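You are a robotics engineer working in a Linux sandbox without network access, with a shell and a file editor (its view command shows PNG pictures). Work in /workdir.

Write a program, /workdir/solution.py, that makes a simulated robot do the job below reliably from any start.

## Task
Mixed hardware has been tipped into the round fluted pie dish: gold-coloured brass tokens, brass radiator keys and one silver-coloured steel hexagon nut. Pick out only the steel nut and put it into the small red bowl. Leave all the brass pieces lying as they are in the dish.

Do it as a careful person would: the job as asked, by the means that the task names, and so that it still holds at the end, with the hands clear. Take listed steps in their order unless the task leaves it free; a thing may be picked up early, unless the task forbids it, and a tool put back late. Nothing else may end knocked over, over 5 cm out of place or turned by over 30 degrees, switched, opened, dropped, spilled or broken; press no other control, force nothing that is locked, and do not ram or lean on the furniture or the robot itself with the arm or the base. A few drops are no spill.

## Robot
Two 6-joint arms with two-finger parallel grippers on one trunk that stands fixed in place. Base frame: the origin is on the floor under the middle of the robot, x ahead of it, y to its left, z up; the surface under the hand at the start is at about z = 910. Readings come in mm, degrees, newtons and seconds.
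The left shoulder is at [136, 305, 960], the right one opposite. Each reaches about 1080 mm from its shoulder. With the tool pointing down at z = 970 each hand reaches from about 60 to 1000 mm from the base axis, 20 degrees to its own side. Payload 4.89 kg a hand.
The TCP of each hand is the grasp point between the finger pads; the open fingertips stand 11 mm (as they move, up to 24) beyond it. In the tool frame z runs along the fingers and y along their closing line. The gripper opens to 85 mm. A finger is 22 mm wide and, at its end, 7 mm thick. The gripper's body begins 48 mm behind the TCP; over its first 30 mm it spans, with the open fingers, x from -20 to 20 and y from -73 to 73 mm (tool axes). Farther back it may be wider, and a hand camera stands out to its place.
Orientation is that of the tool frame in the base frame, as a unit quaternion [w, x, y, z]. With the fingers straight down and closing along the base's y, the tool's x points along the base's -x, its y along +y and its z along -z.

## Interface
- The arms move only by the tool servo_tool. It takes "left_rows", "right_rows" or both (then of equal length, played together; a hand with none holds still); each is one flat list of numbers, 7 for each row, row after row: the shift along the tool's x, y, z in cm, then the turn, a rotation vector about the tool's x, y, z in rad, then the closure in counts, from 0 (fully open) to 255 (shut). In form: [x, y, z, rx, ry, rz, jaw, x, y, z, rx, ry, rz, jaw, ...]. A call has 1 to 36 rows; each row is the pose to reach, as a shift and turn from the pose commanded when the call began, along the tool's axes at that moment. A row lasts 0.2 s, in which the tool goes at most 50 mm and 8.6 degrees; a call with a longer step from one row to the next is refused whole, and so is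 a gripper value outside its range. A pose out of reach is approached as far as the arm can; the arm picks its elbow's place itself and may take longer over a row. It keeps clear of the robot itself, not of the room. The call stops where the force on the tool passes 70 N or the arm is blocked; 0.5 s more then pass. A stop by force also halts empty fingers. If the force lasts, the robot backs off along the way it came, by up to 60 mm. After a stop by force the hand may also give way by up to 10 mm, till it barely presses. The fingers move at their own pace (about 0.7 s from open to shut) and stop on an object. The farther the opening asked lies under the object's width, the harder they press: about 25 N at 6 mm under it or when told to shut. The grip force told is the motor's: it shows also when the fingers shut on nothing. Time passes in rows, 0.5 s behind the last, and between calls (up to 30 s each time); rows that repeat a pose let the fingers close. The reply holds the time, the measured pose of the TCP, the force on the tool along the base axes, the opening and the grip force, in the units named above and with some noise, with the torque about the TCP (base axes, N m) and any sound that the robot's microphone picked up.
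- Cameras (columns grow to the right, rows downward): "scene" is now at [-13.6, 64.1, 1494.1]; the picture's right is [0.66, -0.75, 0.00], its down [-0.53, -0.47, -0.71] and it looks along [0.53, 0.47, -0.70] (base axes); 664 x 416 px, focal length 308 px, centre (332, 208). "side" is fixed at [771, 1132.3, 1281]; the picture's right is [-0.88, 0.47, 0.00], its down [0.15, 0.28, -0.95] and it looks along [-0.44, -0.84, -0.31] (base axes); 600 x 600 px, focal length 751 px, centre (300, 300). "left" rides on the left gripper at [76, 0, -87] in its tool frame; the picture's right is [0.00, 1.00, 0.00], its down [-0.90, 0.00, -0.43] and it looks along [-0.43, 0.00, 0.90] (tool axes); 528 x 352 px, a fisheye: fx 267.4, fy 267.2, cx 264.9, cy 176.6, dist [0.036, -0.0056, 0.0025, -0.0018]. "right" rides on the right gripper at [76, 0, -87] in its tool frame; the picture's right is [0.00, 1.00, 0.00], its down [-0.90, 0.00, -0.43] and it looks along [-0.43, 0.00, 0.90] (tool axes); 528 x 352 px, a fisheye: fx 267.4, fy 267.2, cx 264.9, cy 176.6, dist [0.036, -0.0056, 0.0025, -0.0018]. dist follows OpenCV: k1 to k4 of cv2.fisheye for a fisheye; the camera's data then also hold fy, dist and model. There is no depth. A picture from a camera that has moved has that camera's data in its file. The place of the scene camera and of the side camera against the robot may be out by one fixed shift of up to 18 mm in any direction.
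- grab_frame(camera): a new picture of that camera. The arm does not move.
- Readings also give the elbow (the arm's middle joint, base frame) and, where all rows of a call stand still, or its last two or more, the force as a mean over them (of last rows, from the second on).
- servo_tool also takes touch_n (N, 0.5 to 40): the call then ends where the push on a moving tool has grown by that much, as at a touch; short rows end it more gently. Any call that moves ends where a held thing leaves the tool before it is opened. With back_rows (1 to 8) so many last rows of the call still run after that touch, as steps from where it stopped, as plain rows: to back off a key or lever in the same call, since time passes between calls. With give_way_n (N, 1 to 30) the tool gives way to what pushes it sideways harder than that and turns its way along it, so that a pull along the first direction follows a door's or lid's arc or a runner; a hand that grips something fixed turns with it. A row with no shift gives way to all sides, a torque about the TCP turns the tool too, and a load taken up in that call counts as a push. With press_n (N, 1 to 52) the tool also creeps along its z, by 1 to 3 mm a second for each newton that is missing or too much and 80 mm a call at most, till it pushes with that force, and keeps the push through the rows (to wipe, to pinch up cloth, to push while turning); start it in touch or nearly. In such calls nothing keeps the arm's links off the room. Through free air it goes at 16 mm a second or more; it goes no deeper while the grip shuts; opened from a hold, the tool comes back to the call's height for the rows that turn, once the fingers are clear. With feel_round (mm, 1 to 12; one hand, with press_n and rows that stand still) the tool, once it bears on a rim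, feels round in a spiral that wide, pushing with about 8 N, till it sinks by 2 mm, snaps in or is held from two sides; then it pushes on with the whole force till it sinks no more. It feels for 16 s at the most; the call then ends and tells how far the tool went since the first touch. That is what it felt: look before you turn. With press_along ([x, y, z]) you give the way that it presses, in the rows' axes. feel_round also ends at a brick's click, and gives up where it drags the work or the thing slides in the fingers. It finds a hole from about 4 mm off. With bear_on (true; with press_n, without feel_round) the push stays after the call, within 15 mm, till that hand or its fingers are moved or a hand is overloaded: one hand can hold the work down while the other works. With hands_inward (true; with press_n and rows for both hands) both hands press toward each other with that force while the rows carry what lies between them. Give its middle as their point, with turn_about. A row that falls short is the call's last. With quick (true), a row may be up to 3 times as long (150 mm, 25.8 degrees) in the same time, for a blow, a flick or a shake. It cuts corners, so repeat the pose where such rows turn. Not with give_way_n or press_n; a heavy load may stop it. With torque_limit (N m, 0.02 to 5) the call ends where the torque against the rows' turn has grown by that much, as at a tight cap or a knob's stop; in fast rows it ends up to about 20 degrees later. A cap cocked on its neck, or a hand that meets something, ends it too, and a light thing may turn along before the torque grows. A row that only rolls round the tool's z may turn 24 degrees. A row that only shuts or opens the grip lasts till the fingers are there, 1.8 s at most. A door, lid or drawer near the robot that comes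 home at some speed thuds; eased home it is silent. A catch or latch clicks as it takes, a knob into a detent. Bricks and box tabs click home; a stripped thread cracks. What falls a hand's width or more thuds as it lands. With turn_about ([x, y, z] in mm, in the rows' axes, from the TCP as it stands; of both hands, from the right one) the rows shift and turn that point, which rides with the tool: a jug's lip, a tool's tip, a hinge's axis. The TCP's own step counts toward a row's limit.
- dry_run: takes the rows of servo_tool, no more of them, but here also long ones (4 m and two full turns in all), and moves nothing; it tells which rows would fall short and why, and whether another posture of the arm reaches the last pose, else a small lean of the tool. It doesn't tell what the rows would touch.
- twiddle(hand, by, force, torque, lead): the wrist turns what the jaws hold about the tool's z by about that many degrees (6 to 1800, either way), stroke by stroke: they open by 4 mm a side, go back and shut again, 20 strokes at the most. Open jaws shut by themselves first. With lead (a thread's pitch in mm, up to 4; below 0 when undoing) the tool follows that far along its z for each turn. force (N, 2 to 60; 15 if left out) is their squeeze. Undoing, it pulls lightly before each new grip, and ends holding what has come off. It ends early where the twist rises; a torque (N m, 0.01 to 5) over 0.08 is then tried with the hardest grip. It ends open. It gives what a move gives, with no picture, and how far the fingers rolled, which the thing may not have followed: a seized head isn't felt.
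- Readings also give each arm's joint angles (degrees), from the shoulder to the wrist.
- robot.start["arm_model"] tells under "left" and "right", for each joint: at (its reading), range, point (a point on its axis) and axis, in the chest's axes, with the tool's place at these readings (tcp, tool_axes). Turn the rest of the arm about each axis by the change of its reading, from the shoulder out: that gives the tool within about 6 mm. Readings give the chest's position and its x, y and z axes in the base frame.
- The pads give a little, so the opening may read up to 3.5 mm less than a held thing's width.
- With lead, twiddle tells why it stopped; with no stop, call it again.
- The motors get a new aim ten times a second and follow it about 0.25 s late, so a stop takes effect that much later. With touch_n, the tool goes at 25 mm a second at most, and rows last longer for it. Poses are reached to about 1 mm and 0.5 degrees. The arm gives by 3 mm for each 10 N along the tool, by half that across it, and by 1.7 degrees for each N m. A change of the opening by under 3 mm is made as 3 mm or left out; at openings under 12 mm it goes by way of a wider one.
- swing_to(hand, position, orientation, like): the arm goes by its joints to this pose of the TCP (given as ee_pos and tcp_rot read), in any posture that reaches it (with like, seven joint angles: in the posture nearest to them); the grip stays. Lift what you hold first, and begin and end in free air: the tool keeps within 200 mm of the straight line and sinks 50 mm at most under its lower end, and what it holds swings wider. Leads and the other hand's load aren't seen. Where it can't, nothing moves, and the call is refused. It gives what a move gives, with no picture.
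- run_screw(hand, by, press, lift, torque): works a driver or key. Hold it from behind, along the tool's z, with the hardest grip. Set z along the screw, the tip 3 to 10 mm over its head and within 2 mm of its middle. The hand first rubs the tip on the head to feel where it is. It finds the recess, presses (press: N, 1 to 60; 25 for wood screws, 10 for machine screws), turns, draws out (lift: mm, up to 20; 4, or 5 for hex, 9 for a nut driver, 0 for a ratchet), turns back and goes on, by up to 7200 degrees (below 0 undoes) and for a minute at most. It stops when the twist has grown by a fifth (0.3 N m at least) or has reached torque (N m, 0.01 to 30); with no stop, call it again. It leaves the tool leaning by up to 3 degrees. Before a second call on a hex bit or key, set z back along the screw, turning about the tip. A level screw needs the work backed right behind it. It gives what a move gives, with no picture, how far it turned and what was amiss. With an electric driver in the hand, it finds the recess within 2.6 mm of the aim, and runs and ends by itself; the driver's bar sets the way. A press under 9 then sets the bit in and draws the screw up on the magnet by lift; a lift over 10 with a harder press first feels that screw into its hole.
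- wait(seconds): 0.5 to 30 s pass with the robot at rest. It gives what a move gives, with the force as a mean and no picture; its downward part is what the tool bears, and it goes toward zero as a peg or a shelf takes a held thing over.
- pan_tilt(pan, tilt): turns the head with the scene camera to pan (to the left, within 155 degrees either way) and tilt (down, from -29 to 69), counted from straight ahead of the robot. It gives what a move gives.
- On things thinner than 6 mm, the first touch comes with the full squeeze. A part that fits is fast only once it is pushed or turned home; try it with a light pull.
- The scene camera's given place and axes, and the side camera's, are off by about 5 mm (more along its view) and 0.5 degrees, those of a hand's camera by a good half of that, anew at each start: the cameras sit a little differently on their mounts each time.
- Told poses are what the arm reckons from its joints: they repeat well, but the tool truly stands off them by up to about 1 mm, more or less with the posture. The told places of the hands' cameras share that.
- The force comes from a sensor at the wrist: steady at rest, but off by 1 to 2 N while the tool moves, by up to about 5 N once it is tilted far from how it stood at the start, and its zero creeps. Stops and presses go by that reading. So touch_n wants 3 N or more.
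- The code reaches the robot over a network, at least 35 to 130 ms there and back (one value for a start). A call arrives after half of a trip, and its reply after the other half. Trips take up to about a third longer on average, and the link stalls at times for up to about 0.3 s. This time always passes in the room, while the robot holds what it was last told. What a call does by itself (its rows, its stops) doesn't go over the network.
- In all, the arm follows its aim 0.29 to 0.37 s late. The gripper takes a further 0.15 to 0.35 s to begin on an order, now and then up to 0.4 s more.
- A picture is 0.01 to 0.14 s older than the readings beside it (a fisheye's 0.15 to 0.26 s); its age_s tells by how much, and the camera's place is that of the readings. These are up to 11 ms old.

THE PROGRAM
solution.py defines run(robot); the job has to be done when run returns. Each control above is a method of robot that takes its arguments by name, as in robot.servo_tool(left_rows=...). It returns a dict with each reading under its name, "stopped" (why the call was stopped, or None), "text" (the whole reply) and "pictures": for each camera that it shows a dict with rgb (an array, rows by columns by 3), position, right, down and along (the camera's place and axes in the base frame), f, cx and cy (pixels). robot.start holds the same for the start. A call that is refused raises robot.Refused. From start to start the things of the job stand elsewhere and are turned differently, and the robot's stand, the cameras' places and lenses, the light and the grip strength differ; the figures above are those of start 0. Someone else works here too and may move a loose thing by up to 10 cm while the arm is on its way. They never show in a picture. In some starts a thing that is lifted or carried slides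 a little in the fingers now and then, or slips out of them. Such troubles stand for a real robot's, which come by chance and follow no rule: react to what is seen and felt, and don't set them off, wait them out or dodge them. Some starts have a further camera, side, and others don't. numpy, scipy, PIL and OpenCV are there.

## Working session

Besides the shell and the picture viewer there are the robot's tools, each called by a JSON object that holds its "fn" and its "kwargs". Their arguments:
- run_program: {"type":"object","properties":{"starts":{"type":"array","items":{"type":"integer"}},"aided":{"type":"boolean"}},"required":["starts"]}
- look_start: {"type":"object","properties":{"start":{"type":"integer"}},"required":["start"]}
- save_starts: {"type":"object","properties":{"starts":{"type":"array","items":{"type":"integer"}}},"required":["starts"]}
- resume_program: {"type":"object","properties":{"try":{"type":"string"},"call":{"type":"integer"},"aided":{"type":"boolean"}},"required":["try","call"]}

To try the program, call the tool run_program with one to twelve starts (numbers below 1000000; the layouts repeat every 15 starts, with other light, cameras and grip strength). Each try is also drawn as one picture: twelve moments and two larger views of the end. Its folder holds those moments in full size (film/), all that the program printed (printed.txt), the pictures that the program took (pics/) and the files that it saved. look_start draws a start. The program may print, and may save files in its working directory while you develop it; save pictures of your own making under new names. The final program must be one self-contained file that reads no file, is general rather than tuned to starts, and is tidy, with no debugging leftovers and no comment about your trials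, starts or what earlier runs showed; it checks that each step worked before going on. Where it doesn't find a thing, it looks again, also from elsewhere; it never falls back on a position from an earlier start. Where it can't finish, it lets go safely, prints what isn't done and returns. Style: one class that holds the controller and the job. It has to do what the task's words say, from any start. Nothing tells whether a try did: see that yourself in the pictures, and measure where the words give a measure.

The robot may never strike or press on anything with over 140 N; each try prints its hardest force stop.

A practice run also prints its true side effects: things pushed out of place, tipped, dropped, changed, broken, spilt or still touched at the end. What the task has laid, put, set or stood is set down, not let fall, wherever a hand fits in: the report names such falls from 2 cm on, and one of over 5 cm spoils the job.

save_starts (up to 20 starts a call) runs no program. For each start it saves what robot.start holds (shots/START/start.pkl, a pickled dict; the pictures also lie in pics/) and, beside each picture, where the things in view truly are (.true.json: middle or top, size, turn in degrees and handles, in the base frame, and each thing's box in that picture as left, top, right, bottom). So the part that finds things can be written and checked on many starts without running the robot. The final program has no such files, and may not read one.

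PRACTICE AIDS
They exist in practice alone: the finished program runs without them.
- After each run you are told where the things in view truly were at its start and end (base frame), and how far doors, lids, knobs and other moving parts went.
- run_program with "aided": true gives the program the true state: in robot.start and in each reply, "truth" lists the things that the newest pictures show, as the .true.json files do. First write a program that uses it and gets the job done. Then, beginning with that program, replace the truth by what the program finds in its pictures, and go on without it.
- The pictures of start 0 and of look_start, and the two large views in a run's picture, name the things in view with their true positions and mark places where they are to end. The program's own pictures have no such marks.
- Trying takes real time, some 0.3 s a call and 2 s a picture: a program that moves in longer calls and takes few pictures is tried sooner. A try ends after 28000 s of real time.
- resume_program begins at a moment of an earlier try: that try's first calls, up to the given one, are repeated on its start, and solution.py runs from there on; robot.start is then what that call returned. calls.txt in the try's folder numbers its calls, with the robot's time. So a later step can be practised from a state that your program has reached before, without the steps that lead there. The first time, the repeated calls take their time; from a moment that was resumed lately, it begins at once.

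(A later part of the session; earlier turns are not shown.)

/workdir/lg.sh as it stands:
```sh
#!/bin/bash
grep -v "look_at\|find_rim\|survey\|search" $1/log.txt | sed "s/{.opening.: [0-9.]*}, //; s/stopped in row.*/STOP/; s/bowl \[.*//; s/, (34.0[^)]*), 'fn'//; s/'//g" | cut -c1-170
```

```bash
cd /workdir && wc -l core.py && cat core.py
```

```text
678 core.py
"""Pick the steel nut out of the pie dish and set it down in the red bowl.

Lengths are in mm and angles in degrees, in the base frame. A hand's pose is the
point midway between its fingertips, a yaw, and a lean about the closing line
(positive: the fingers point away from the hand camera).
"""
import itertools

import cv2
import numpy as np
from scipy.spatial.transform import Rotation

WORKTOP = 910.0
NUT_HEIGHT = 6.5
NUT_RADIUS = 8.0
NUT_WIDTHS = (12.0, 19.5)
TOKEN_HEIGHT = 3.0
# The wall is the middle line of a vessel's side, as (radius, height) points.
DISH = {"floor": WORKTOP + 7, "rim": WORKTOP + 45, "radius": 126.0, "foot": 103.0,
        "wall": [(105.0, WORKTOP + 5), (124.0, WORKTOP + 43)]}
BOWL = {"floor": WORKTOP + 4, "rim": WORKTOP + 41, "radius": 50.0, "foot": 38.0,
        "wall": [(34.0, WORKTOP + 3), (44.0, WORKTOP + 20), (48.0, WORKTOP + 39)]}
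HALF_WALL = 3.0
TRAVEL_HEIGHT = DISH["rim"] + 8

TIPS = 24.0             # the fingertips beyond the TCP, with the jaws nearly shut
HALF_PAD = 11.0
PAD_THICKNESS = 7.0
FULL_OPENING = 85.0
RELEASE_OPENING = 28.0
HAND_LENGTH = 242.0     # from the wrist to the TCP
WRIST_OFFSET = 134.0    # of the wrist, out of the arm's plane
WRIST_LINK = 100.0
ARM_SPAN = 800.0        # upper arm and forearm, with the elbow still bent
PARKING_RADIUS = 360.0  # of the idle hand, from the trunk
UP = np.array([0.0, 0.0, 1.0])


class NutPicker:
    """The controller and the job."""

    def __init__(self, robot):
        self.robot = robot
        self.state = robot.start
        self.hand = "left"
        self.jaws = {"left": 0, "right": 0}
        self.mounts = {hand: self.camera_mount(hand) for hand in self.jaws}
        self.camera_error = None
        self.dish = None
        self.bowl = None
        self.grasps = []

    # ------------------------------------------------------------------ motion

    @staticmethod
    def axes(yaw, lean):
        """The tool's axes, as columns."""
        turn = Rotation.from_euler("ZY", [yaw, -lean], degrees=True)
        return turn.as_matrix() @ np.diag([-1.0, 1.0, -1.0])

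    @staticmethod
    def finger_length(opening):
        """How far the fingertips stand beyond the TCP."""
        return np.interp(opening, [17, 29, 42, FULL_OPENING], [24.8, 24.2, 22.5, 11.0])

    def pose(self, hand=None):
        """The measured place of the fingertips and the tool's axes."""
        hand = hand or self.hand
        w, x, y, z = self.state[hand + "_tcp_rot"]
        axes = Rotation.from_quat([x, y, z, w]).as_matrix()
        return np.array(self.state[hand + "_ee_pos"]) + TIPS * axes[:, 2], axes

    def opening(self, hand=None):
        return self.state[(hand or self.hand) + "_opening"]

    def holding(self):
        return (self.jaws[self.hand] == 255
                and NUT_WIDTHS[0] < self.opening() < NUT_WIDTHS[1])

    def play(self, hand, rows, **options):
        """Send rows (shift in cm, turn in rad); True unless the call was stopped."""
        flat = [float(value) for row in rows for value in (*row, self.jaws[hand])]
        self.state = self.robot.servo_tool(**{hand + "_rows": flat}, **options)
        return not self.state["stopped"]

    def set_jaws(self, opening):
        self.jaws[self.hand] = round(255 * (1 - opening / FULL_OPENING))
        self.play(self.hand, [np.zeros(6)] * 2)

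    def move(self, tips, axes=None, step=40.0, hand=None):
        """Go along a straight line, by step mm a row; True on arrival."""
        hand = hand or self.hand
        for _ in range(3):
            here, now = self.pose(hand)
            axes = now if axes is None else axes
            shift = now.T @ (tips - TIPS * axes[:, 2] - here + TIPS * now[:, 2])
            turn = Rotation.from_matrix(now.T @ axes).as_rotvec()
            count = int(max(np.linalg.norm(shift) / step, np.linalg.norm(turn) / 0.12)) + 1
            parts = np.minimum(np.arange(1, count + 2) / count, 1.0)[:36]
            if not self.play(hand, np.outer(parts, np.r_[shift / 10, turn])):
                return False
            if np.linalg.norm(self.pose(hand)[0] - tips) < 4:
                return True
        return False

    def go(self, tips, axes=None, step=40.0, hand=None):
        """A move that only the loss of the nut may cut short; True on arrival."""
        held = self.holding()
        if self.move(tips, axes, step, hand):
            return True
        why = self.state["stopped"] or "out of reach"
        if held and "force" not in why and "block" not in why:
            self.set_jaws(0)
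            if not self.holding() or self.move(tips, axes, step, hand):
                return self.holding()
        raise RuntimeError(f"the arm did not get there ({why})")

    def rise(self):
        """Back out along the fingers until they are above both rims."""
        tips, axes = self.pose()
        missing = TRAVEL_HEIGHT - self.lowest(tips, axes)
        return missing < 2 or self.go(tips + axes[:, 2] * missing / axes[2, 2], step=20)

    def touch_down(self, tips):
        """Feel along the fingers' line towards tips; the height touched, or None."""
        here, axes = self.pose()
        shift = axes.T @ (tips - here)
        far = shift[2]
        depths = np.r_[np.linspace(0, far - 9, 11)[1:], far + np.arange(-7.5, 12, 1.5)]
        aside = np.outer(np.minimum(depths / (0.3 * far), 1.0), shift[:2])
        rows = np.c_[aside / 10, depths / 10, np.zeros((len(depths), 3))]
        if self.play(self.hand, rows, touch_n=4):
            return None
        return self.lowest(*self.pose())

    @staticmethod
    def lowest(tips, axes):
        """The height of the fingers' lowest corner."""
        return tips[2] - HALF_PAD * abs(axes[2, 0])

    # ---------------------------------------------------------------- planning

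    def shoulder(self, hand=None):
        point = self.robot.start["arm_model"][hand or self.hand]["point"][0]
        return np.array(self.state["chest position"]) + point @ np.array(self.state["chest axes"])

    def heading(self, place):
        x, y = place[:2] - self.shoulder()[:2]
        return np.degrees(np.arctan2(y, x))

    def reaches(self, tips, axes):
        wrist = tips - (TIPS + HAND_LENGTH) * axes[:, 2] - self.shoulder()
        out = np.linalg.norm(wrist[:2])
        if out < 1.5 * WRIST_OFFSET:
            return False
        lean = np.arctan2(axes[:2, 2] @ wrist[:2] / out, -axes[2, 2])
        span = np.hypot(np.sqrt(out ** 2 - WRIST_OFFSET ** 2) - WRIST_LINK * np.cos(lean),
                        wrist[2] - WRIST_LINK * np.sin(lean))
        return span < ARM_SPAN

    @staticmethod
    def hand_points(opening):
        """Points on the hand's outside, in its axes, from between the fingertips."""
        half = opening / 2
        heights = np.arange(0.0, 80.0, 4.0)
        widths = np.interp(heights, [0, 8, 12, 38, 72],
                           [half + PAD_THICKNESS, half + PAD_THICKNESS, half + 13, half + 22, 64])
        depths = np.interp(heights, [38, 42], [HALF_PAD, 20])
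        fingers = [(x * depth, side * y, -height)
                   for height, width, depth in zip(heights, widths, depths)
                   for x in (-1, 0, 1) for y in (half, width) for side in (-1, 1)]
        camera = itertools.product((58, 76, 94), (-20, 0, 20), (-94, -112, -130))
        housing = itertools.product((-68, -45), (-25, 0, 25), (-98, -130))
        return np.array([*fingers, *camera, *housing], float)

    def wall_room(self, points):
        """The least distance from the points to the dish's and the bowl's wall."""
        room = np.inf
        for vessel, centre in ((DISH, self.dish), (BOWL, self.bowl)):
            flat = np.c_[np.linalg.norm(points[:, :2] - centre, axis=1), points[:, 2]]
            wall = np.array(vessel["wall"])
            for start, side in zip(wall, np.diff(wall, axis=0)):
                along = np.clip((flat - start) @ side / (side @ side), 0, 1)
                gaps = np.linalg.norm(flat - start - along[:, None] * side, axis=1)
                room = min(room, gaps.min() - HALF_WALL)
        return room

    @staticmethod
    def brass_room(brass, tips, axes, opening):
        """The least distance from the brass to the patch that the closing fingers sweep."""
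        if brass is None or not len(brass):
            return np.inf
        across = axes[:2, 1]
        local = (brass - tips[:2]) @ np.array([[-across[1], across[0]], across]).T
        return (np.abs(local) - [HALF_PAD, opening / 2 + PAD_THICKNESS]).max(axis=1).min()

    def stances(self, spot):
        """The hand's poses at a spot, for each yaw with the least lean that reaches."""
        for turn in range(-100, 101, 10):
            yaw = self.heading(spot) + turn
            for lean in sorted(range(-30, 31, 2), key=abs):
                axes = self.axes(yaw, lean)
                hover = spot + axes[:, 2] * (TRAVEL_HEIGHT - spot[2]) / axes[2, 2]
                ahead = -self.axes(yaw, 0)[:, 0]
                if all(self.reaches(hover + side * ahead, axes) for side in (-8, 8)):
                    yield turn, axes, ahead
                    break

    def plan(self, spot, openings, brass=None):
        """The best way to stand the fingers round a spot, clear of walls and brass."""
        plans = []
        for turn, axes, ahead in self.stances(spot):
            slope = axes[:, 2] @ ahead
            repeats = sum(np.linalg.norm(grasp["spot"] - spot) < 10
                          and abs(grasp["axes"][:, 1] @ axes[:, 1]) > 0.95 for grasp in self.grasps)
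            for opening, offset in itertools.product(openings, range(-8, 9, 2)):
                tips = spot + offset * ahead + HALF_PAD * abs(slope) * UP
                walls = self.wall_room(tips + self.hand_points(opening) @ axes.T)
                under_pads = HALF_PAD * abs(slope) - offset * slope
                if walls < -2 or (brass is not None and under_pads > NUT_HEIGHT - 2.5):
                    continue
                room = self.brass_room(brass, tips, axes, opening)
                cost = (abs(turn) / 60 + 8 * abs(slope) + under_pads ** 2 / 3 + 4 * repeats
                        + (offset / 7) ** 2 + (offset / 5) ** 4 + (max(openings) - opening) / 5
                        + 0.5 * max(0, 4 - walls) ** 2 + 0.4 * max(0, 5 - room) ** 2)
                hover = tips + axes[:, 2] * (TRAVEL_HEIGHT - spot[2]) / axes[2, 2]
                plans.append({"cost": cost, "spot": spot, "tips": tips, "hover": hover,
                              "axes": axes, "opening": opening, "crowded": room < -5})
        return min(plans, key=lambda plan: plan["cost"], default=None)

    # ---------------------------------------------------------------- pictures

    @staticmethod
    def camera_axes(picture):
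        return np.column_stack([picture["right"], picture["down"], picture["along"]])

    def camera_mount(self, hand):
        """A hand camera's place (from the TCP) and axes in the tool's axes."""
        picture = self.robot.start["pictures"][hand]
        axes = self.pose(hand)[1]
        place = picture["position"] - np.array(self.state[hand + "_ee_pos"])
        return axes.T @ place, axes.T @ self.camera_axes(picture)

    def adopt(self, camera, reply):
        """A reply's picture; that of a hand also tells where the fingers were."""
        picture = dict(reply["pictures"][camera])
        if camera in self.mounts:
            place, axes = self.mounts[camera]
            tool = self.camera_axes(picture) @ axes.T
            picture.update(tool=tool, tcp=picture["position"] - tool @ place,
                           opening=self.opening(camera))
            if camera == self.hand and self.camera_error is not None:
                picture["position"] = picture["position"] + tool @ self.camera_error
        return picture

    def snap(self, camera=None):
        camera = camera or self.hand
        return self.adopt(camera, self.robot.grab_frame(camera=camera))

    def sample(self, picture, points):
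        """The colours at a 2-D array of points, and which of these are in the frame."""
        x, y, z = np.moveaxis((points - picture["position"]) @ self.camera_axes(picture), -1, 0)
        if picture.get("model") == "fisheye":
            radius = np.hypot(x, y) + 1e-9
            angle = np.arctan2(radius, z)
            scale = angle * np.polyval([*picture["dist"][::-1], 1], angle ** 2) / radius
        else:
            scale = 1 / np.maximum(z, 1.0)
        column = picture["cx"] + picture["f"] * x * scale
        row = picture["cy"] + picture.get("fy", picture["f"]) * y * scale
        height, width = picture["rgb"].shape[:2]
        framed = (z > 0) & (column > 1) & (column < width - 2) & (row > 1) & (row < height - 2)
        colours = cv2.remap(np.asarray(picture["rgb"], np.float32), column.astype(np.float32),
                            row.astype(np.float32), cv2.INTER_LINEAR)
        return colours, framed

    def behind_fingers(self, picture, points):
        """Which of the points the camera's own gripper hides."""
        hidden = np.zeros(points.shape[:-1], bool)
        if "tool" not in picture:
            return hidden
        eye = (picture["position"] - picture["tcp"]) @ picture["tool"]
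        rays = (points - picture["position"]) @ picture["tool"]
        half = picture["opening"] / 2
        for face in (HALF_PAD, -HALF_PAD):
            part = (face - eye[0]) / np.minimum(rays[..., 0], -1e-6)
            aside = np.abs(eye[1] + part * rays[..., 1])
            back = self.finger_length(2 * half) - eye[2] - part * rays[..., 2]
            finger = (back > -4) & (aside > half - 3) & (aside < half + 11 + 0.7 * back)
            hidden |= (part < 1) & (finger | (back > 58))
        return hidden

    def top_view(self, picture, centre, half, height, step):
        """A level square round centre as if seen from above: colours, seen, places."""
        ticks = np.arange(-half, half + step / 2, step)
        x, y = np.meshgrid(centre[0] + ticks, centre[1] + ticks, indexing="ij")
        points = np.dstack([x, y, np.full_like(x, height)])
        colours, framed = self.sample(picture, points)
        return colours, framed & ~self.behind_fingers(picture, points), points[..., :2]

    @staticmethod
    def ring(image, radius, count):
        """For each pixel, the values at count places on a circle round it."""
        angles = np.arange(count) * 2 * np.pi / count
        return np.array([cv2.warpAffine(image, np.array([[1, 0, -radius * np.sin(angle)],
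                                                         [0, 1, -radius * np.cos(angle)]]),
                                        image.shape[1::-1]) for angle in angles])

    @staticmethod
    def blur(image, sigma):
        return cv2.GaussianBlur(image.astype(np.float32), (0, 0), sigma)

    @staticmethod
    def redness(colours):
        red, green, blue = np.moveaxis(colours, -1, 0)
        return np.clip((red - green - np.abs(green - blue)) / (red + 15) * 2.5 - 0.4, 0, 1)
< truncated lines 319-373 >
        peaks = (scores > 0.35) & (scores == cv2.dilate(scores, np.ones((25, 25))))
        peaks &= np.linalg.norm(places, axis=2) < 1200
        found = list(zip(scores[peaks], places[peaks]))
        if vessel is BOWL:
            return found
        counted = [(score, place, self.count_brass(picture, place)) for score, place in found]
        return [(score * count / 4, place) for score, place, count in counted if count > 2]

    def nut_scores(self, picture, near, within, floor):
        """For each place, how much it looks like a grey ring with a dark hole."""
        step = 0.5 if within < 50 else 1.0
        colours, seen, places = self.top_view(picture, near, within + 12, floor + NUT_HEIGHT, step)
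        face, around = (self.ring(self.blur(colours, 0.6 / step), radius / step, 12)
                        for radius in (5.5, 11.5))
        colour, greys = face.mean(axis=0), face.mean(axis=3) + 10
        hole = self.blur(colours.mean(axis=2), 1.2 / step) + 10
        depth = (greys.min(axis=0) - hole - greys.std(axis=0)) / greys.mean(axis=0)
        outline = np.abs(np.log((around + 10) / (colour + 10))).max(axis=3).min(axis=0)
        brassy = self.yellowness(colour) - self.yellowness(np.median(around, axis=0))
        scores = (depth + np.minimum(outline, 0.5) / 2
                  - np.maximum(self.tint(colour) - 0.2, 0) - 2 * np.maximum(brassy - 0.12, 0))
        scores[~seen | (np.linalg.norm(places - near[:2], axis=2) > within)] = -1
        return scores, places

    def find_nut(self, picture, near, within, floor):
        """The spot under the middle of the nut, or None."""
        scores, places = self.nut_scores(picture, near, within, floor)
        if scores.max() < (0.18 if within < 50 else 0.26):
            return None
        return np.r_[places[np.unravel_index(scores.argmax(), scores.shape)], floor]

    def find_brass(self, picture, nut):
        """The places on the dish's floor round the nut that brass covers."""
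        colours, _, places = self.top_view(picture, nut, 70, nut[2] + TOKEN_HEIGHT, 1.0)
        yellow = self.yellowness(self.blur(colours, 1.0))
        brass = ((cv2.morphologyEx(yellow, cv2.MORPH_TOPHAT, np.ones((41, 41), np.uint8)) > 0.12)
                 & (np.linalg.norm(places - self.dish, axis=2) < DISH["foot"] - 4)
                 & (np.linalg.norm(places - nut[:2], axis=2) > NUT_RADIUS + 2))
        return places[cv2.morphologyEx(brass.astype(np.uint8), cv2.MORPH_OPEN, np.ones((3, 3))) > 0]

    def calibrate(self, picture):
        """Find how far the hand camera is off from where the fingertips show in it."""
        half, end = picture["opening"] / 2, self.finger_length(picture["opening"])
        ticks = np.arange(-7, 7.1, 0.25)
        shifts = np.array([(x, y, 0) for x in ticks for y in ticks])
        contrasts = []
        for side in (-1, 1):
            front = [(HALF_PAD - 2, side * (half + y), end) for y in np.linspace(1.5, 5.5, 5)]
            inner = [(x, side * half, end) for x in np.linspace(-9, 9, 7)]
            for edge, outward in ((front, [0, 0, 1.5]), (inner, [0, -side, 0])):
                points = shifts[:, None] + np.array(edge)
                light, dark = (self.sample(picture, picture["tcp"] + place @ picture["tool"].T)[0]
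                               .mean(axis=(1, 2)) for place in (points + outward, points - outward))
                contrasts.append((light - dark) / 255)
        contrasts = np.array(contrasts)
        best = contrasts.sum(axis=0).argmax()
        if contrasts[:, best].min() > 0.1:
            self.camera_error = -shifts[best]
            picture["position"] = picture["position"] + picture["tool"] @ self.camera_error

    # --------------------------------------------------------------------- job

    def views(self):
        """Pictures of the room: those of the start, then from a turning head and hands."""
        yield [self.adopt(camera, self.robot.start) for camera in ("scene", "left", "right")]
        for pan in (0, 45, -45):
            self.state = self.robot.pan_tilt(pan=pan, tilt=42)
            yield [self.snap("scene")]
        for hand in self.jaws:
            tips, axes = self.pose(hand)
            for yaw in (-35, 35):
                tilted = self.axes(yaw, 15)
                self.go(tips + HAND_LENGTH / 2 * (tilted[:, 2] - axes[:, 2]), tilted, hand=hand)
                yield [self.snap(hand)]
            self.go(tips, axes, hand=hand)

    @staticmethod
    def agreed(sightings):
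        """The place that the sightings speak for most, if one of them is clear; else None."""
        groups = [[(score ** 3, *place) for score, place in sightings
                   if np.linalg.norm(place - middle) < 50]
                  for clearness, middle in sightings if clearness > 0.58]
        if not groups:
            return None
        best = max(map(np.array, groups), key=lambda group: group[:, 0].sum())
        return np.average(best[:, 1:], axis=0, weights=best[:, 0])

    def choose_hand(self):
        """Work with the hand that is nearer to the job, and draw the other one back."""
        self.hand, idle = sorted(self.jaws, key=lambda hand: max(
            np.linalg.norm(place - self.shoulder(hand)[:2]) for place in (self.dish, self.bowl)))
        tips = self.pose(idle)[0]
        out = np.linalg.norm(tips[:2])
        if out > PARKING_RADIUS + 40:
            self.go(np.r_[tips[:2] * PARKING_RADIUS / out, tips[2]], hand=idle)

    def survey(self):
        """Find the dish and the bowl, and make sure of the bowl from high above it."""
        dishes, bowls = [], []
        for pictures in self.views():
            for picture in pictures:
                dishes += self.sightings(picture, DISH)
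                bowls += self.sightings(picture, BOWL)
            self.dish, self.bowl = self.agreed(dishes), self.agreed(bowls)
            if self.dish is None or self.bowl is None:
                continue
            self.choose_hand()
            picture = self.look_at(self.bowl, distance=240)
            if picture and self.find_rim(picture, BOWL, self.bowl, 12) is not None:
                return
            bowls = [pair for pair in bowls if np.linalg.norm(pair[1] - self.bowl) > 50]
        raise RuntimeError(f"the {'dish' if self.dish is None else 'bowl'} was not found")

    def look_at(self, place, turn=0, distance=150):
        """Point the fingers at a place from above and take a picture, if it is in reach."""
        self.rise()
        for lean in range(0, 41, 2):
            axes = self.axes(self.heading(place) + turn, lean)
            tips = np.r_[place[:2], DISH["floor"]] - distance * axes[:, 2]
            if self.reaches(tips, axes):
                self.go(tips, axes)
                picture = self.snap()
                self.track_vessels(picture)
                return picture
        return None

    def track_vessels(self, picture):
        """Bring the places of the dish and the bowl up to date where they show well."""
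        below = picture["tcp"] + picture["tool"][:, 2] * (
            WORKTOP - picture["tcp"][2]) / picture["tool"][2, 2]
        for name, vessel in (("dish", DISH), ("bowl", BOWL)):
            known = getattr(self, name)
            if np.linalg.norm(known - below[:2]) < 200:
                found = self.find_rim(picture, vessel, known, 120)
                setattr(self, name, known if found is None else found)

    def floor_at(self, place):
        for vessel, centre in ((DISH, self.dish), (BOWL, self.bowl)):
            if np.linalg.norm(place[:2] - centre) < vessel["foot"]:
                return vessel["floor"]
        return WORKTOP

    def search(self, expected):
        """Look for the nut, first where it is expected; its spot and a picture of it."""
        self.rise()
        self.jaws[self.hand] = 0
        for turn in (0, 60, -60):
            looked = []
            for place in (expected, self.dish, self.bowl, (self.dish + self.bowl) / 2):
                if any(np.linalg.norm(place[:2] - other) < 40 for other in looked):
                    continue
                looked.append(place[:2])
                picture = self.look_at(place, turn)
                nut = picture and self.find_nut(picture, place, 170, BOWL["floor"])
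                if nut is None:
                    continue
                if np.linalg.norm(nut[:2] - place[:2]) > 40:
                    closer = self.look_at(nut, distance=130)
                    if closer and self.find_nut(closer, nut, 15, nut[2]) is not None:
                        picture = closer
                nut = self.find_nut(picture, nut, 15, self.floor_at(nut))
                if nut is not None:
                    return nut, picture
        raise RuntimeError("the nut is nowhere to be seen")

    def straddle(self, grasp):
        """Stand the open fingers on the floor either side of the nut; True if they got there."""
        nut = grasp["spot"]
        self.set_jaws(grasp["opening"])
        self.go(grasp["hover"], grasp["axes"])
        for _ in range(3):
            picture = self.snap()
            if self.camera_error is None:
                self.calibrate(picture)
            nut = self.find_nut(picture, nut, 14, nut[2])
            if nut is None:
                return False
            grasp.update(tips=grasp["tips"] + nut - grasp["spot"], spot=nut.copy())
            floor = self.touch_down(grasp["tips"])
            if floor is None:
                return False
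            if floor - nut[2] > NUT_HEIGHT - 2.5:
                if self.floor_at(nut) != WORKTOP:
                    return False
                nut[2] = floor
            # Where the nut does not show from down here, the grip's width has to tell.
            nut = self.find_nut(self.snap(), nut, 20, nut[2])
            if nut is None or np.linalg.norm(nut[:2] - grasp["spot"][:2]) < 4:
                return True
            self.rise()
        return False

    def pick(self, nut, picture):
        """Take the nut by its sides and lift it; True if the fingers hold steel."""
        # A nut that seems to lie in the dish's wall shows that the dish stands farther out.
        outward = nut[:2] - self.dish
        too_far = np.linalg.norm(outward) + NUT_RADIUS - DISH["foot"]
        if 0 < too_far < NUT_RADIUS:
            self.dish = self.dish + too_far * outward / np.linalg.norm(outward)
        grasp = self.plan(nut, (34.0, 28.0, 24.0), self.find_brass(picture, nut))
        if grasp is None:
            raise RuntimeError("the fingers cannot get at the nut")
        self.grasps.append(grasp)
        if not self.straddle(grasp):
            return False
        # The fingers lengthen as they shut, and must pass over any token in their way.
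        tips, axes = self.pose()
        lift = self.finger_length(0) - self.finger_length(grasp["opening"])
        if grasp["crowded"]:
            lift += np.clip(grasp["spot"][2] + TOKEN_HEIGHT - self.lowest(tips, axes), 0, None)
        self.go(tips + lift * UP)
        self.set_jaws(0)
        if not self.holding():
            self.set_jaws(grasp["opening"])
            return False
        tips = self.pose()[0]
        if not self.rise():
            return False
        held = grasp["spot"] + self.pose()[0] - tips
        colours = self.top_view(self.snap(), held, 4, held[2] + NUT_HEIGHT, 0.5)[0]
        if np.median(self.yellowness(colours)) > 0.15:
            self.put_back()
        return self.holding()

    def put_back(self):
        """Set what the fingers hold down where it was taken."""
        grasp = self.grasps[-1]
        self.go(grasp["hover"], grasp["axes"], step=25)
        self.touch_down(grasp["tips"])
        self.set_jaws(grasp["opening"])

    def over_bowl(self):
        """Carry the nut to just above the bowl; the plan to set it down, None if it is lost."""
        for distance in (0, 0, 0, 110, 0, 0, 160, 0, 0):
            if distance:
                self.look_at(self.bowl, distance=distance)
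                continue
            spot = np.r_[self.bowl, BOWL["floor"]]
            plan = self.plan(spot, (RELEASE_OPENING,))
            if plan is None:
                raise RuntimeError("the hand cannot get into the bowl")
            if not self.holding() or not self.go(plan["hover"], plan["axes"], step=25):
                return None
            found = self.find_rim(self.snap(), BOWL, self.bowl, 120)
            if found is not None:
                self.bowl = found
                if np.linalg.norm(found - spot[:2]) < 8:
                    return {**plan, "tips": plan["tips"] + np.r_[found - spot[:2], 0]}
        raise RuntimeError("the bowl is not to be found under the hand")

    def inside_bowl(self):
        """Whether the bowl's red wall still stands round the fingers."""
        picture = self.snap()
        angles = np.linspace(0, 2 * np.pi, 48, endpoint=False)
        wall = self.bowl + (BOWL["radius"] - 9) * np.c_[np.cos(angles), np.sin(angles)]
        points = np.c_[wall, np.full(len(wall), BOWL["rim"])][None]
        colours, framed = self.sample(picture, points)
        seen = framed & ~self.behind_fingers(picture, points)
        return (self.redness(colours)[seen] > 0.2).mean() > 0.65

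    def place(self):
        """Set the nut down on the bowl's floor and let it go, unless it is lost on the way."""
        for _ in range(4):
            plan = self.over_bowl()
            floor = plan and self.touch_down(plan["tips"])
            if not self.holding():
                return
            if floor and floor < BOWL["floor"] + 10 and self.inside_bowl():
                self.set_jaws(RELEASE_OPENING)
                return
            self.rise()
        raise RuntimeError("the nut could not be lowered onto the bowl's floor")

    def do_job(self):
        """Pick and place until the nut is seen lying in the bowl, with the hand clear."""
        self.survey()
        expected = self.dish
        for _ in range(10):
            nut, picture = self.search(expected)
            if np.linalg.norm(nut[:2] - self.bowl) < BOWL["foot"]:
                return
            if self.pick(nut, picture):
                self.place()
            expected = self.pose()[0]
        raise RuntimeError("it could not be brought there")

    def let_go(self):
        """Put a nut that is still held back where it was taken, and clear the hand."""
        self.rise()
        if self.holding():
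            self.put_back()
            self.rise()

    def run(self):
        try:
            self.do_job()
            print("Done: the nut lies in the red bowl.")
        except (RuntimeError, self.robot.Refused) as trouble:
            print(f"Not done: the nut is not known to be in the red bowl, as {trouble}.")
            try:
                self.let_go()
            except (RuntimeError, self.robot.Refused) as further:
                print(f"The hand could not be cleared either: {further}.")


def run(robot):
    NutPicker(robot).run()
```

```bash
cd /workdir && ./lg.sh runs/011_start240 | tail -60; cat runs/011_start240/printed.txt | tail -30
```

```text
   1.7  snap 0 scene true nut [490.0, 420.0, 920.0] 0 
   3.3  snap 1 scene true nut [490.0, 420.0, 920.0] 0 
   5.5  snap 2 scene true nut [490.0, 420.0, 920.0] 0 
   7.5   play l 7  [ 491.2  532.5 1192. ] open 85.2 F [0.2, 0.3, 0.0] 
   7.5  snap 3 left true nut [490.0, 420.0, 920.0] 0 
  10.9   play l 11  [ 474.1  672.6 1156.5] open 85.2 F [0.6, -0.4, -0.2] 
  10.9  snap 4 left true nut [490.0, 420.0, 920.0] 0 
  13.2   play l 8  [ 498.3  415.  1066.6] open 85.2 F [-0.2, -0.5, -0.8] 
  13.2  snap 5 left true nut [490.0, 420.0, 920.0] 0 
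  13.2 find_nut ([500.0, 416.0], 170, 914.0) -> [493.0, 417.0, 914.0] 
  13.2 find_nut ([493.0, 417.0, 914.0], 15, 917.0) -> [492.5, 417.0, 917.0] 
  13.2 plan ([492.5, 417.0, 917.0], (34.0, 28.0, 24.0), 2907) -> {cost: 0.0, tips: [492.5, 417.0, 917.0], axes: [-0.0, 0.0], opening: 34.0, crowded: 0.0} 
  15.7   play l 2  [ 498.3  415.3 1066.5] open 34.0 F [0.0, -0.6, -0.8] 
  17.1   play l 4  [492.6 416.4 962.4] open 34.0 F [0.2, -0.2, -0.3] 
  17.1  snap 6 left true nut [490.0, 420.0, 920.0] 0 
  17.1 calibrate ({opening: 34.0},) -> None [ 1.5  1.8 -0. ]
  17.1 find_nut ([492.5, 417.0, 917.0], 14, 917.0) -> [490.0, 420.0, 917.0] 
  21.0   play l 23 {touch_n: 4} [490.3 420.7 922.3] open 34.0 F [1.0, 0.3, 0.2] STOP
  21.0 touch_down ([490.0, 420.0, 917.0],) -> 922.3 
  21.0 pick ([492.5, 417.0, 917.0], {opening: 85.2}) -> False 
  22.4   play l 4  [490.2 420.7 962.5] open 34.0 F [-0.1, -0.3, -1.0] 
  23.9   play l 4  [ 490.2  421.  1067.7] open 85.2 F [-0.4, -0.4, -0.4] 
  23.9  snap 7 left true nut [477.0, 393.0, 920.0] 0 
  23.9 find_nut ([490.3, 420.7, 922.3], 170, 914.0) -> [479.3, 394.7, 914.0] 
  23.9 find_nut ([479.3, 394.7, 914.0], 15, 917.0) -> [478.8, 394.7, 917.0] 
  23.9 plan ([478.8, 394.7, 917.0], (34.0, 28.0, 24.0), 1965) -> {cost: 0.5, tips: [477.0, 395.4, 917.0], axes: [-23.0, 0.0], opening: 34.0, crowded: 0.0} 
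  26.0   play l 2  [ 490.3  421.  1067.5] open 34.0 F [-0.3, -0.5, -0.8] 
  27.6   play l 5  [477.2 395.1 962.6] open 34.0 F [0.4, -0.4, 0.3] 
  27.6  snap 8 left true nut [477.0, 393.0, 920.0] 0 
  27.6 find_nut ([478.8, 394.7, 917.0], 14, 917.0) -> [476.8, 392.2, 917.0] 
  32.2   play l 23 {touch_n: 4} [475.2 393.1 916.1] open 34.0 F [0.7, -0.3, -0.1] STOP
  32.2 touch_down ([475.0, 392.9, 917.0],) -> 916.1 
  32.2  snap 9 left true nut [477.0, 393.0, 920.0] 0 
  32.2 find_nut ([476.8, 392.2, 917.0], 20, 917.0) -> [475.8, 393.2, 917.0] 
  33.4   play l 2  [475.2 392.9 917.3] open 34.0 F [0.4, 0.3, -0.8] 
  34.8   play l 2  [475.2 392.9 917.4] open 16.0 F [0.3, -0.3, -1.0] 
  36.2   play l 4  [474.7 392.6 963. ] open 16.0 F [0.0, -0.2, -1.1] 
  36.2  snap 10 left true nut [477.0, 392.0, 966.0] 0 
  36.2 pick ([478.8, 394.7, 917.0], {opening: 85.2}) -> True 
  36.2 FOOLED [379.4 678.5]
  36.2 plan ([379.4, 678.5, 914.0], (28.0,)) -> {cost: 0.0, tips: [379.4, 678.5, 914.0], axes: [39.0, 0.0], opening: 28.0, crowded: 0.0} 
  39.8   play l 14  [377.9 678.2 962.5] open 15.6 F [0.7, -0.7, -0.6] 
  39.8  snap 11 left true nut [380.0, 680.0, 963.0] 0 
  39.8 plan ([379.4, 678.5, 914.0], (28.0,)) -> {cost: 0.0, tips: [379.4, 678.5, 914.0], axes: [39.0, 0.0], opening: 28.0, crowded: 0.0} 
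  40.9   play l 2  [379.4 678.4 962.5] open 15.6 F [-0.5, -0.5, -0.4] 
  40.9  snap 12 left true nut [381.0, 680.0, 963.0] 0 
  40.9 plan ([379.4, 678.5, 914.0], (28.0,)) -> {cost: 0.0, tips: [379.4, 678.5, 914.0], axes: [39.0, 0.0], opening: 28.0, crowded: 0.0} 
  42.1   play l 2  [379.1 678.  963.2] open 15.6 F [0.7, -0.6, -0.7] 
  42.1  snap 13 left true nut [381.0, 680.0, 964.0] 1 
  43.4   play l 3  [ 379.8  678.7 1027.8] open 15.6 F [-0.1, -0.4, -1.0] 
  43.4  snap 14 left true nut [382.0, 680.0, 1028.0] 0 
  43.4 plan ([457.0, 685.6, 914.0], (28.0,)) -> {cost: 0.0, tips: [457.0, 685.6, 914.0], axes: [34.0, 0.0], opening: 28.0, crowded: 0.0} 
  45.1   play l 6  [456.  686.2 963.8] open 0.0 F [-0.2, -0.3, -0.5] STOP
  46.1   play l 2  [456.2 686.4 963.6] open 0.0 F [-0.4, -0.2, -0.5] 
  46.1 place () -> None 
  47.6   play l 4  [ 456.   686.1 1067.8] open 85.2 F [0.0, 0.0, -0.8] 
  47.6  snap 15 left true nut [464.0, 693.0, 918.0] 180 
  47.6 find_nut ([456.2, 686.4, 963.6], 170, 914.0) -> [464.2, 694.4, 914.0] 
  47.6 find_nut ([464.2, 694.4, 914.0], 15, 914.0) -> [464.7, 693.9, 914.0] 
view 4
STOP 45.1 stopped in row 6 (left hand): the held thing left the tool; the commanded pose is now the measured one
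Done: the nut lies in the red bowl.
t 47.6 pics 16 picks 2
```

```bash
cd /workdir && sed -n 315,378p core.py; ls runs/011_start240 runs/011_start240/pics; cat mk.sh; cat drop.py; cat alt.py
```

```text
        red, green, blue = np.moveaxis(colours, -1, 0)
        return np.clip((red - green - np.abs(green - blue)) / (red + 15) * 2.5 - 0.4, 0, 1)

    @staticmethod
    def yellowness(colours):
        red, green, blue = np.moveaxis(colours, -1, 0)
        return (np.minimum(red, green) - blue) / (red + 10)

    @staticmethod
    def tint(colours):
        return np.ptp(colours, axis=-1) / (colours.max(axis=-1) + 10)

    def rim_scores(self, picture, vessel, centre, half, step):
        """For each place round centre, how well a rim of that vessel fits there."""
        radius = vessel["radius"]
        colours, seen, places = self.top_view(picture, centre, half + radius + 4 * step,
                                              vessel["rim"], step)
        inner, outer = radius / step - 2.5, radius / step + 2.5
        seen = seen.astype(np.float32)
        used = (self.ring(seen, inner, 32) > 0.99) & (self.ring(seen, outer, 32) > 0.99)
        if vessel is DISH:
            shade = self.blur(np.log(colours.min(axis=2) + 10), 1.5) * 2.5
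        else:
            shade = self.blur(self.redness(colours), 1.5) * 2.5
            # Seen aslant, the near rim has the red outside of the bowl beyond it.
            angles = np.arange(32) * 2 * np.pi / 32
            beyond = (picture["position"][:2] - places) @ [np.cos(angles), np.sin(angles)] - radius
            used &= np.moveaxis(beyond, -1, 0) < 0.5 * (picture["position"][2] - vessel["rim"])
        edges = np.tanh(self.ring(shade, inner, 32) - self.ring(shade, outer, 32))
        scores = (edges * used).sum(axis=0) / np.maximum(used.sum(axis=0), 14)
        return scores.astype(np.float32), places

    def find_rim(self, picture, vessel, near, within):
        """The middle of a vessel that stands about there, or None."""
        for step, half in ((4.0, within), (vessel["radius"] / 80 + 1, 9.0)):
            scores, places = self.rim_scores(picture, vessel, near, half, step)
            scores[np.abs(places - near).max(axis=2) > half] = -1
            near = places[np.unravel_index(scores.argmax(), scores.shape)]
        return near if scores.max() > 0.4 else None

    def count_brass(self, picture, centre):
        """How many small yellow things lie on an even white floor round centre."""
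        colours, seen, places = self.top_view(picture, centre, 140, DISH["floor"], 2.0)
        colours = self.blur(colours, 1.5)
        yellow = self.yellowness(colours)
        spots = yellow - np.sort(self.ring(yellow, 10, 12), axis=0)[-2]
        around = self.ring(colours, 10, 12)
        floor = np.median(around, axis=0)
        greys = np.sort(around.mean(axis=3), axis=0)
        spots *= (seen & (np.linalg.norm(places - centre, axis=2) < 110)
                  & (self.tint(floor) < 0.25) & (floor.min(axis=2) > 60)
                  & (greys[-2] - greys[2] < 0.25 * greys[6]))
        return np.sum((spots > 0.13) & (spots == cv2.dilate(spots, np.ones((15, 15)))))

    def sightings(self, picture, vessel):
        """The places within reach that look like that vessel: (score, middle) pairs."""
        scores, places = self.rim_scores(picture, vessel, (450.0, 0.0), 1000, 6.0)
        peaks = (scores > 0.35) & (scores == cv2.dilate(scores, np.ones((25, 25))))
        peaks &= np.linalg.norm(places, axis=2) < 1200
        found = list(zip(scores[peaks], places[peaks]))
        if vessel is BOWL:
            return found
        counted = [(score, place, self.count_brass(picture, place)) for score, place in found]
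        return [(score * count / 4, place) for score, place, count in counted if count > 2]
runs/011_start240:
calls.txt
film
film.png
log.pkl
log.txt
pics
printed.txt
solution.py

runs/011_start240/pics:
000_left.json
000_left.png
000_right.json
000_right.png
000_scene.json
000_scene.png
000_side.json
000_side.png
002_scene.json
002_scene.png
004_scene.json
004_scene.png
006_scene.json
006_scene.png
008_left.json
008_left.png
011_left.json
011_left.png
013_left.json
013_left.png
017_left.json
017_left.png
022_left.json
022_left.png
026_left.json
026_left.png
028_left.json
028_left.png
033_left.json
033_left.png
036_left.json
036_left.png
038_left.json
038_left.png
040_left.json
040_left.png
042_left.json
042_left.png
047_left.json
047_left.png
#!/bin/bash
cd /workdir; cat core.py dev.py "$@" > solution.py; python -c "import solution"


class Drop(Dev):
    drops=4
    def over_bowl(s):
        if not hasattr(s,'rng'): s.rng=np.random.default_rng(int(s.robot.start['pictures']['left']['rgb'].sum()))
        if s.drops==0: return super().over_bowl()
        s.drops-=1
        u=s.bowl-s.dish;L=np.linalg.norm(u);u/=L
        if s.drops==0: p=s.dish+u*s.rng.uniform(128,max(130,L-52))+s.rng.normal(0,6,2)
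        else:
            a=s.rng.uniform(0,6.28);p=s.dish+s.rng.uniform(45,112)*np.array([np.cos(a),np.sin(a)])
        pl=s.plan(np.r_[s.bowl,BOWL['floor']],(28.,))
        s.move(np.r_[p,967],pl['axes'] if s.drops==0 else None,step=25)
        s.set_jaws(24);s.set_jaws(0);s.say('DROPPED at',p)
        return None
def run(robot):
    Drop(robot).run()


class Alt(Dev):
    """practice: withhold the first views, and mislead the program about the bowl"""
    def views(s):
        s.mode=int(s.robot.start['pictures']['left']['rgb'].sum())%2 if s.state['left_ee_pos'][1]<450 else 1
        s.rng=np.random.default_rng(int(s.robot.start['pictures']['left']['rgb'].sum()))
        for k,p in enumerate(super().views()):
            if k==0 or (s.mode==1 and k<4): continue
            print('view',k); yield p
    def over_bowl(s):
        if not hasattr(s,'fooled'):
            s.fooled=1; u=s.dish-s.bowl; u/=np.linalg.norm(u); s.bowl=s.bowl+90*np.array([u[1],-u[0]]); s.say('FOOLED',s.bowl)
        return super().over_bowl()
def run(robot):
    Alt(robot).run()
```

```bash
cd /workdir && python -c "
from PIL import Image
ims=[Image.open(f'runs/011_start240/pics/{n}_left.png').convert('RGB') for n in ('013','017','022','026')]
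W,H=ims[0].size
o=Image.new('RGB',(2*W,2*H))
for i,m in enumerate(ims): o.paste(m,((i%2)*W,(i//2)*H))
o=o.resize((int(2*W*1.4),int(2*H*1.4)),Image.LANCZOS)
o.save('view_a.png')
"; cat runs/011_start240/calls.txt | sed -n 10,30p
```

```text
10 10.9 s grab_frame
11 13.2 s servo_tool
12 13.2 s grab_frame
13 15.7 s servo_tool
14 17.1 s servo_tool
15 17.2 s grab_frame
16 21.0 s servo_tool
17 22.4 s servo_tool
18 23.9 s servo_tool
19 23.9 s grab_frame
20 26.0 s servo_tool
21 27.6 s servo_tool
22 27.7 s grab_frame
23 32.2 s servo_tool
24 32.3 s grab_frame
25 33.4 s servo_tool
26 34.8 s servo_tool
27 36.2 s servo_tool
28 36.3 s grab_frame
29 39.8 s servo_tool
30 39.8 s grab_frame
```

View /workdir/view_a.png

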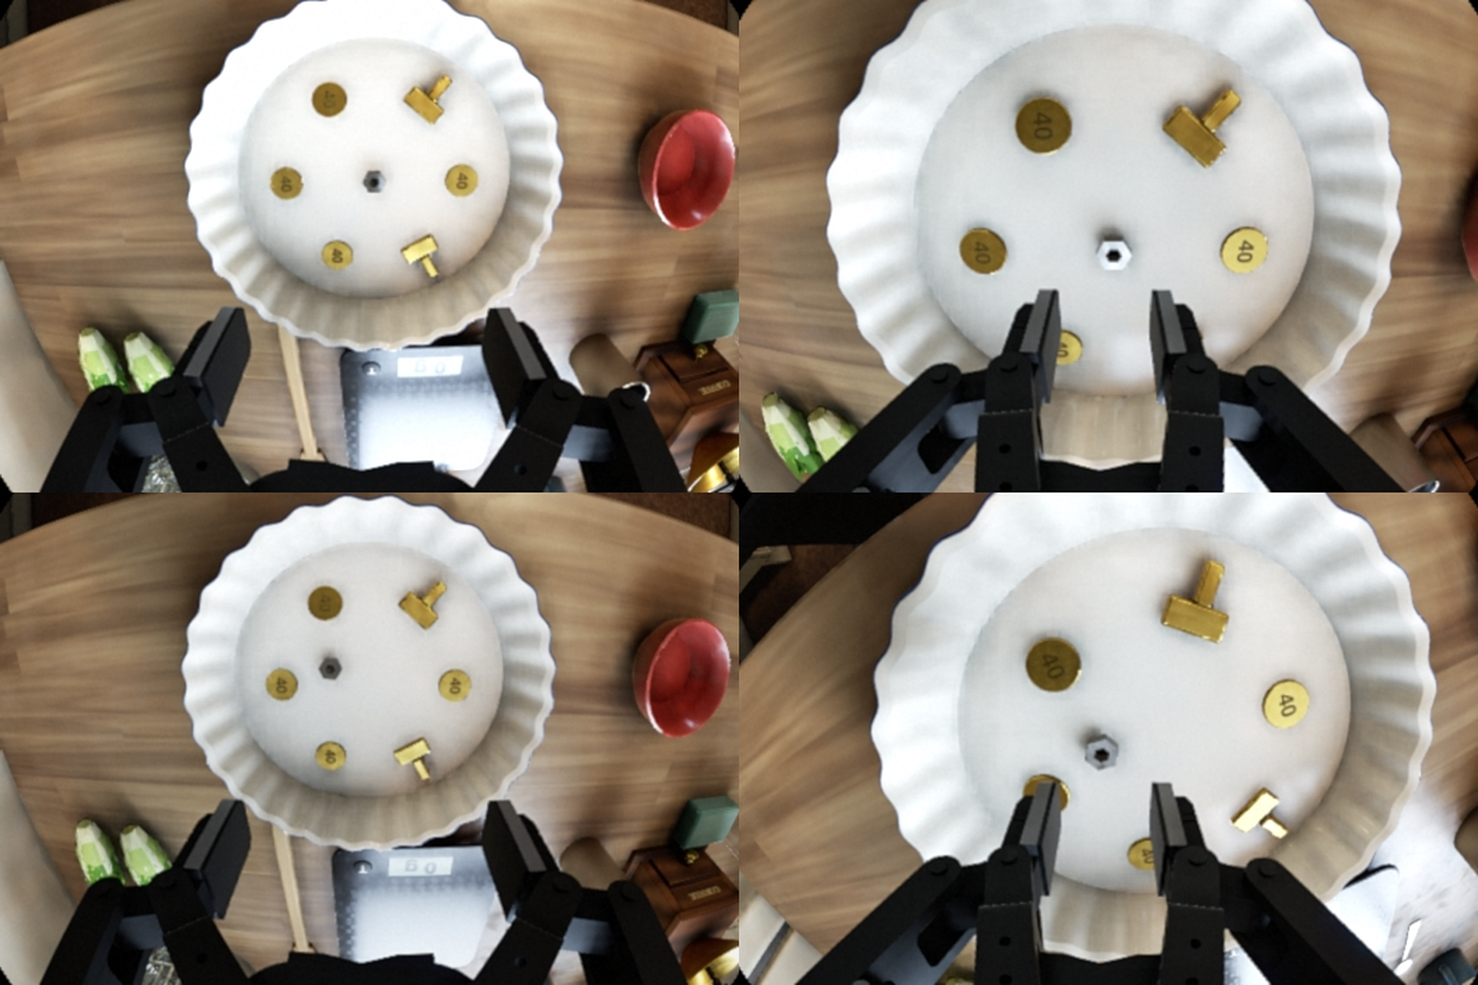

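```bash
cd /workdir && ./mk.sh drop.py && tail -5 solution.py
```

```text
        s.move(np.r_[p,967],pl['axes'] if s.drops==0 else None,step=25)
        s.set_jaws(24);s.set_jaws(0);s.say('DROPPED at',p)
        return None
def run(robot):
    Drop(robot).run()
```

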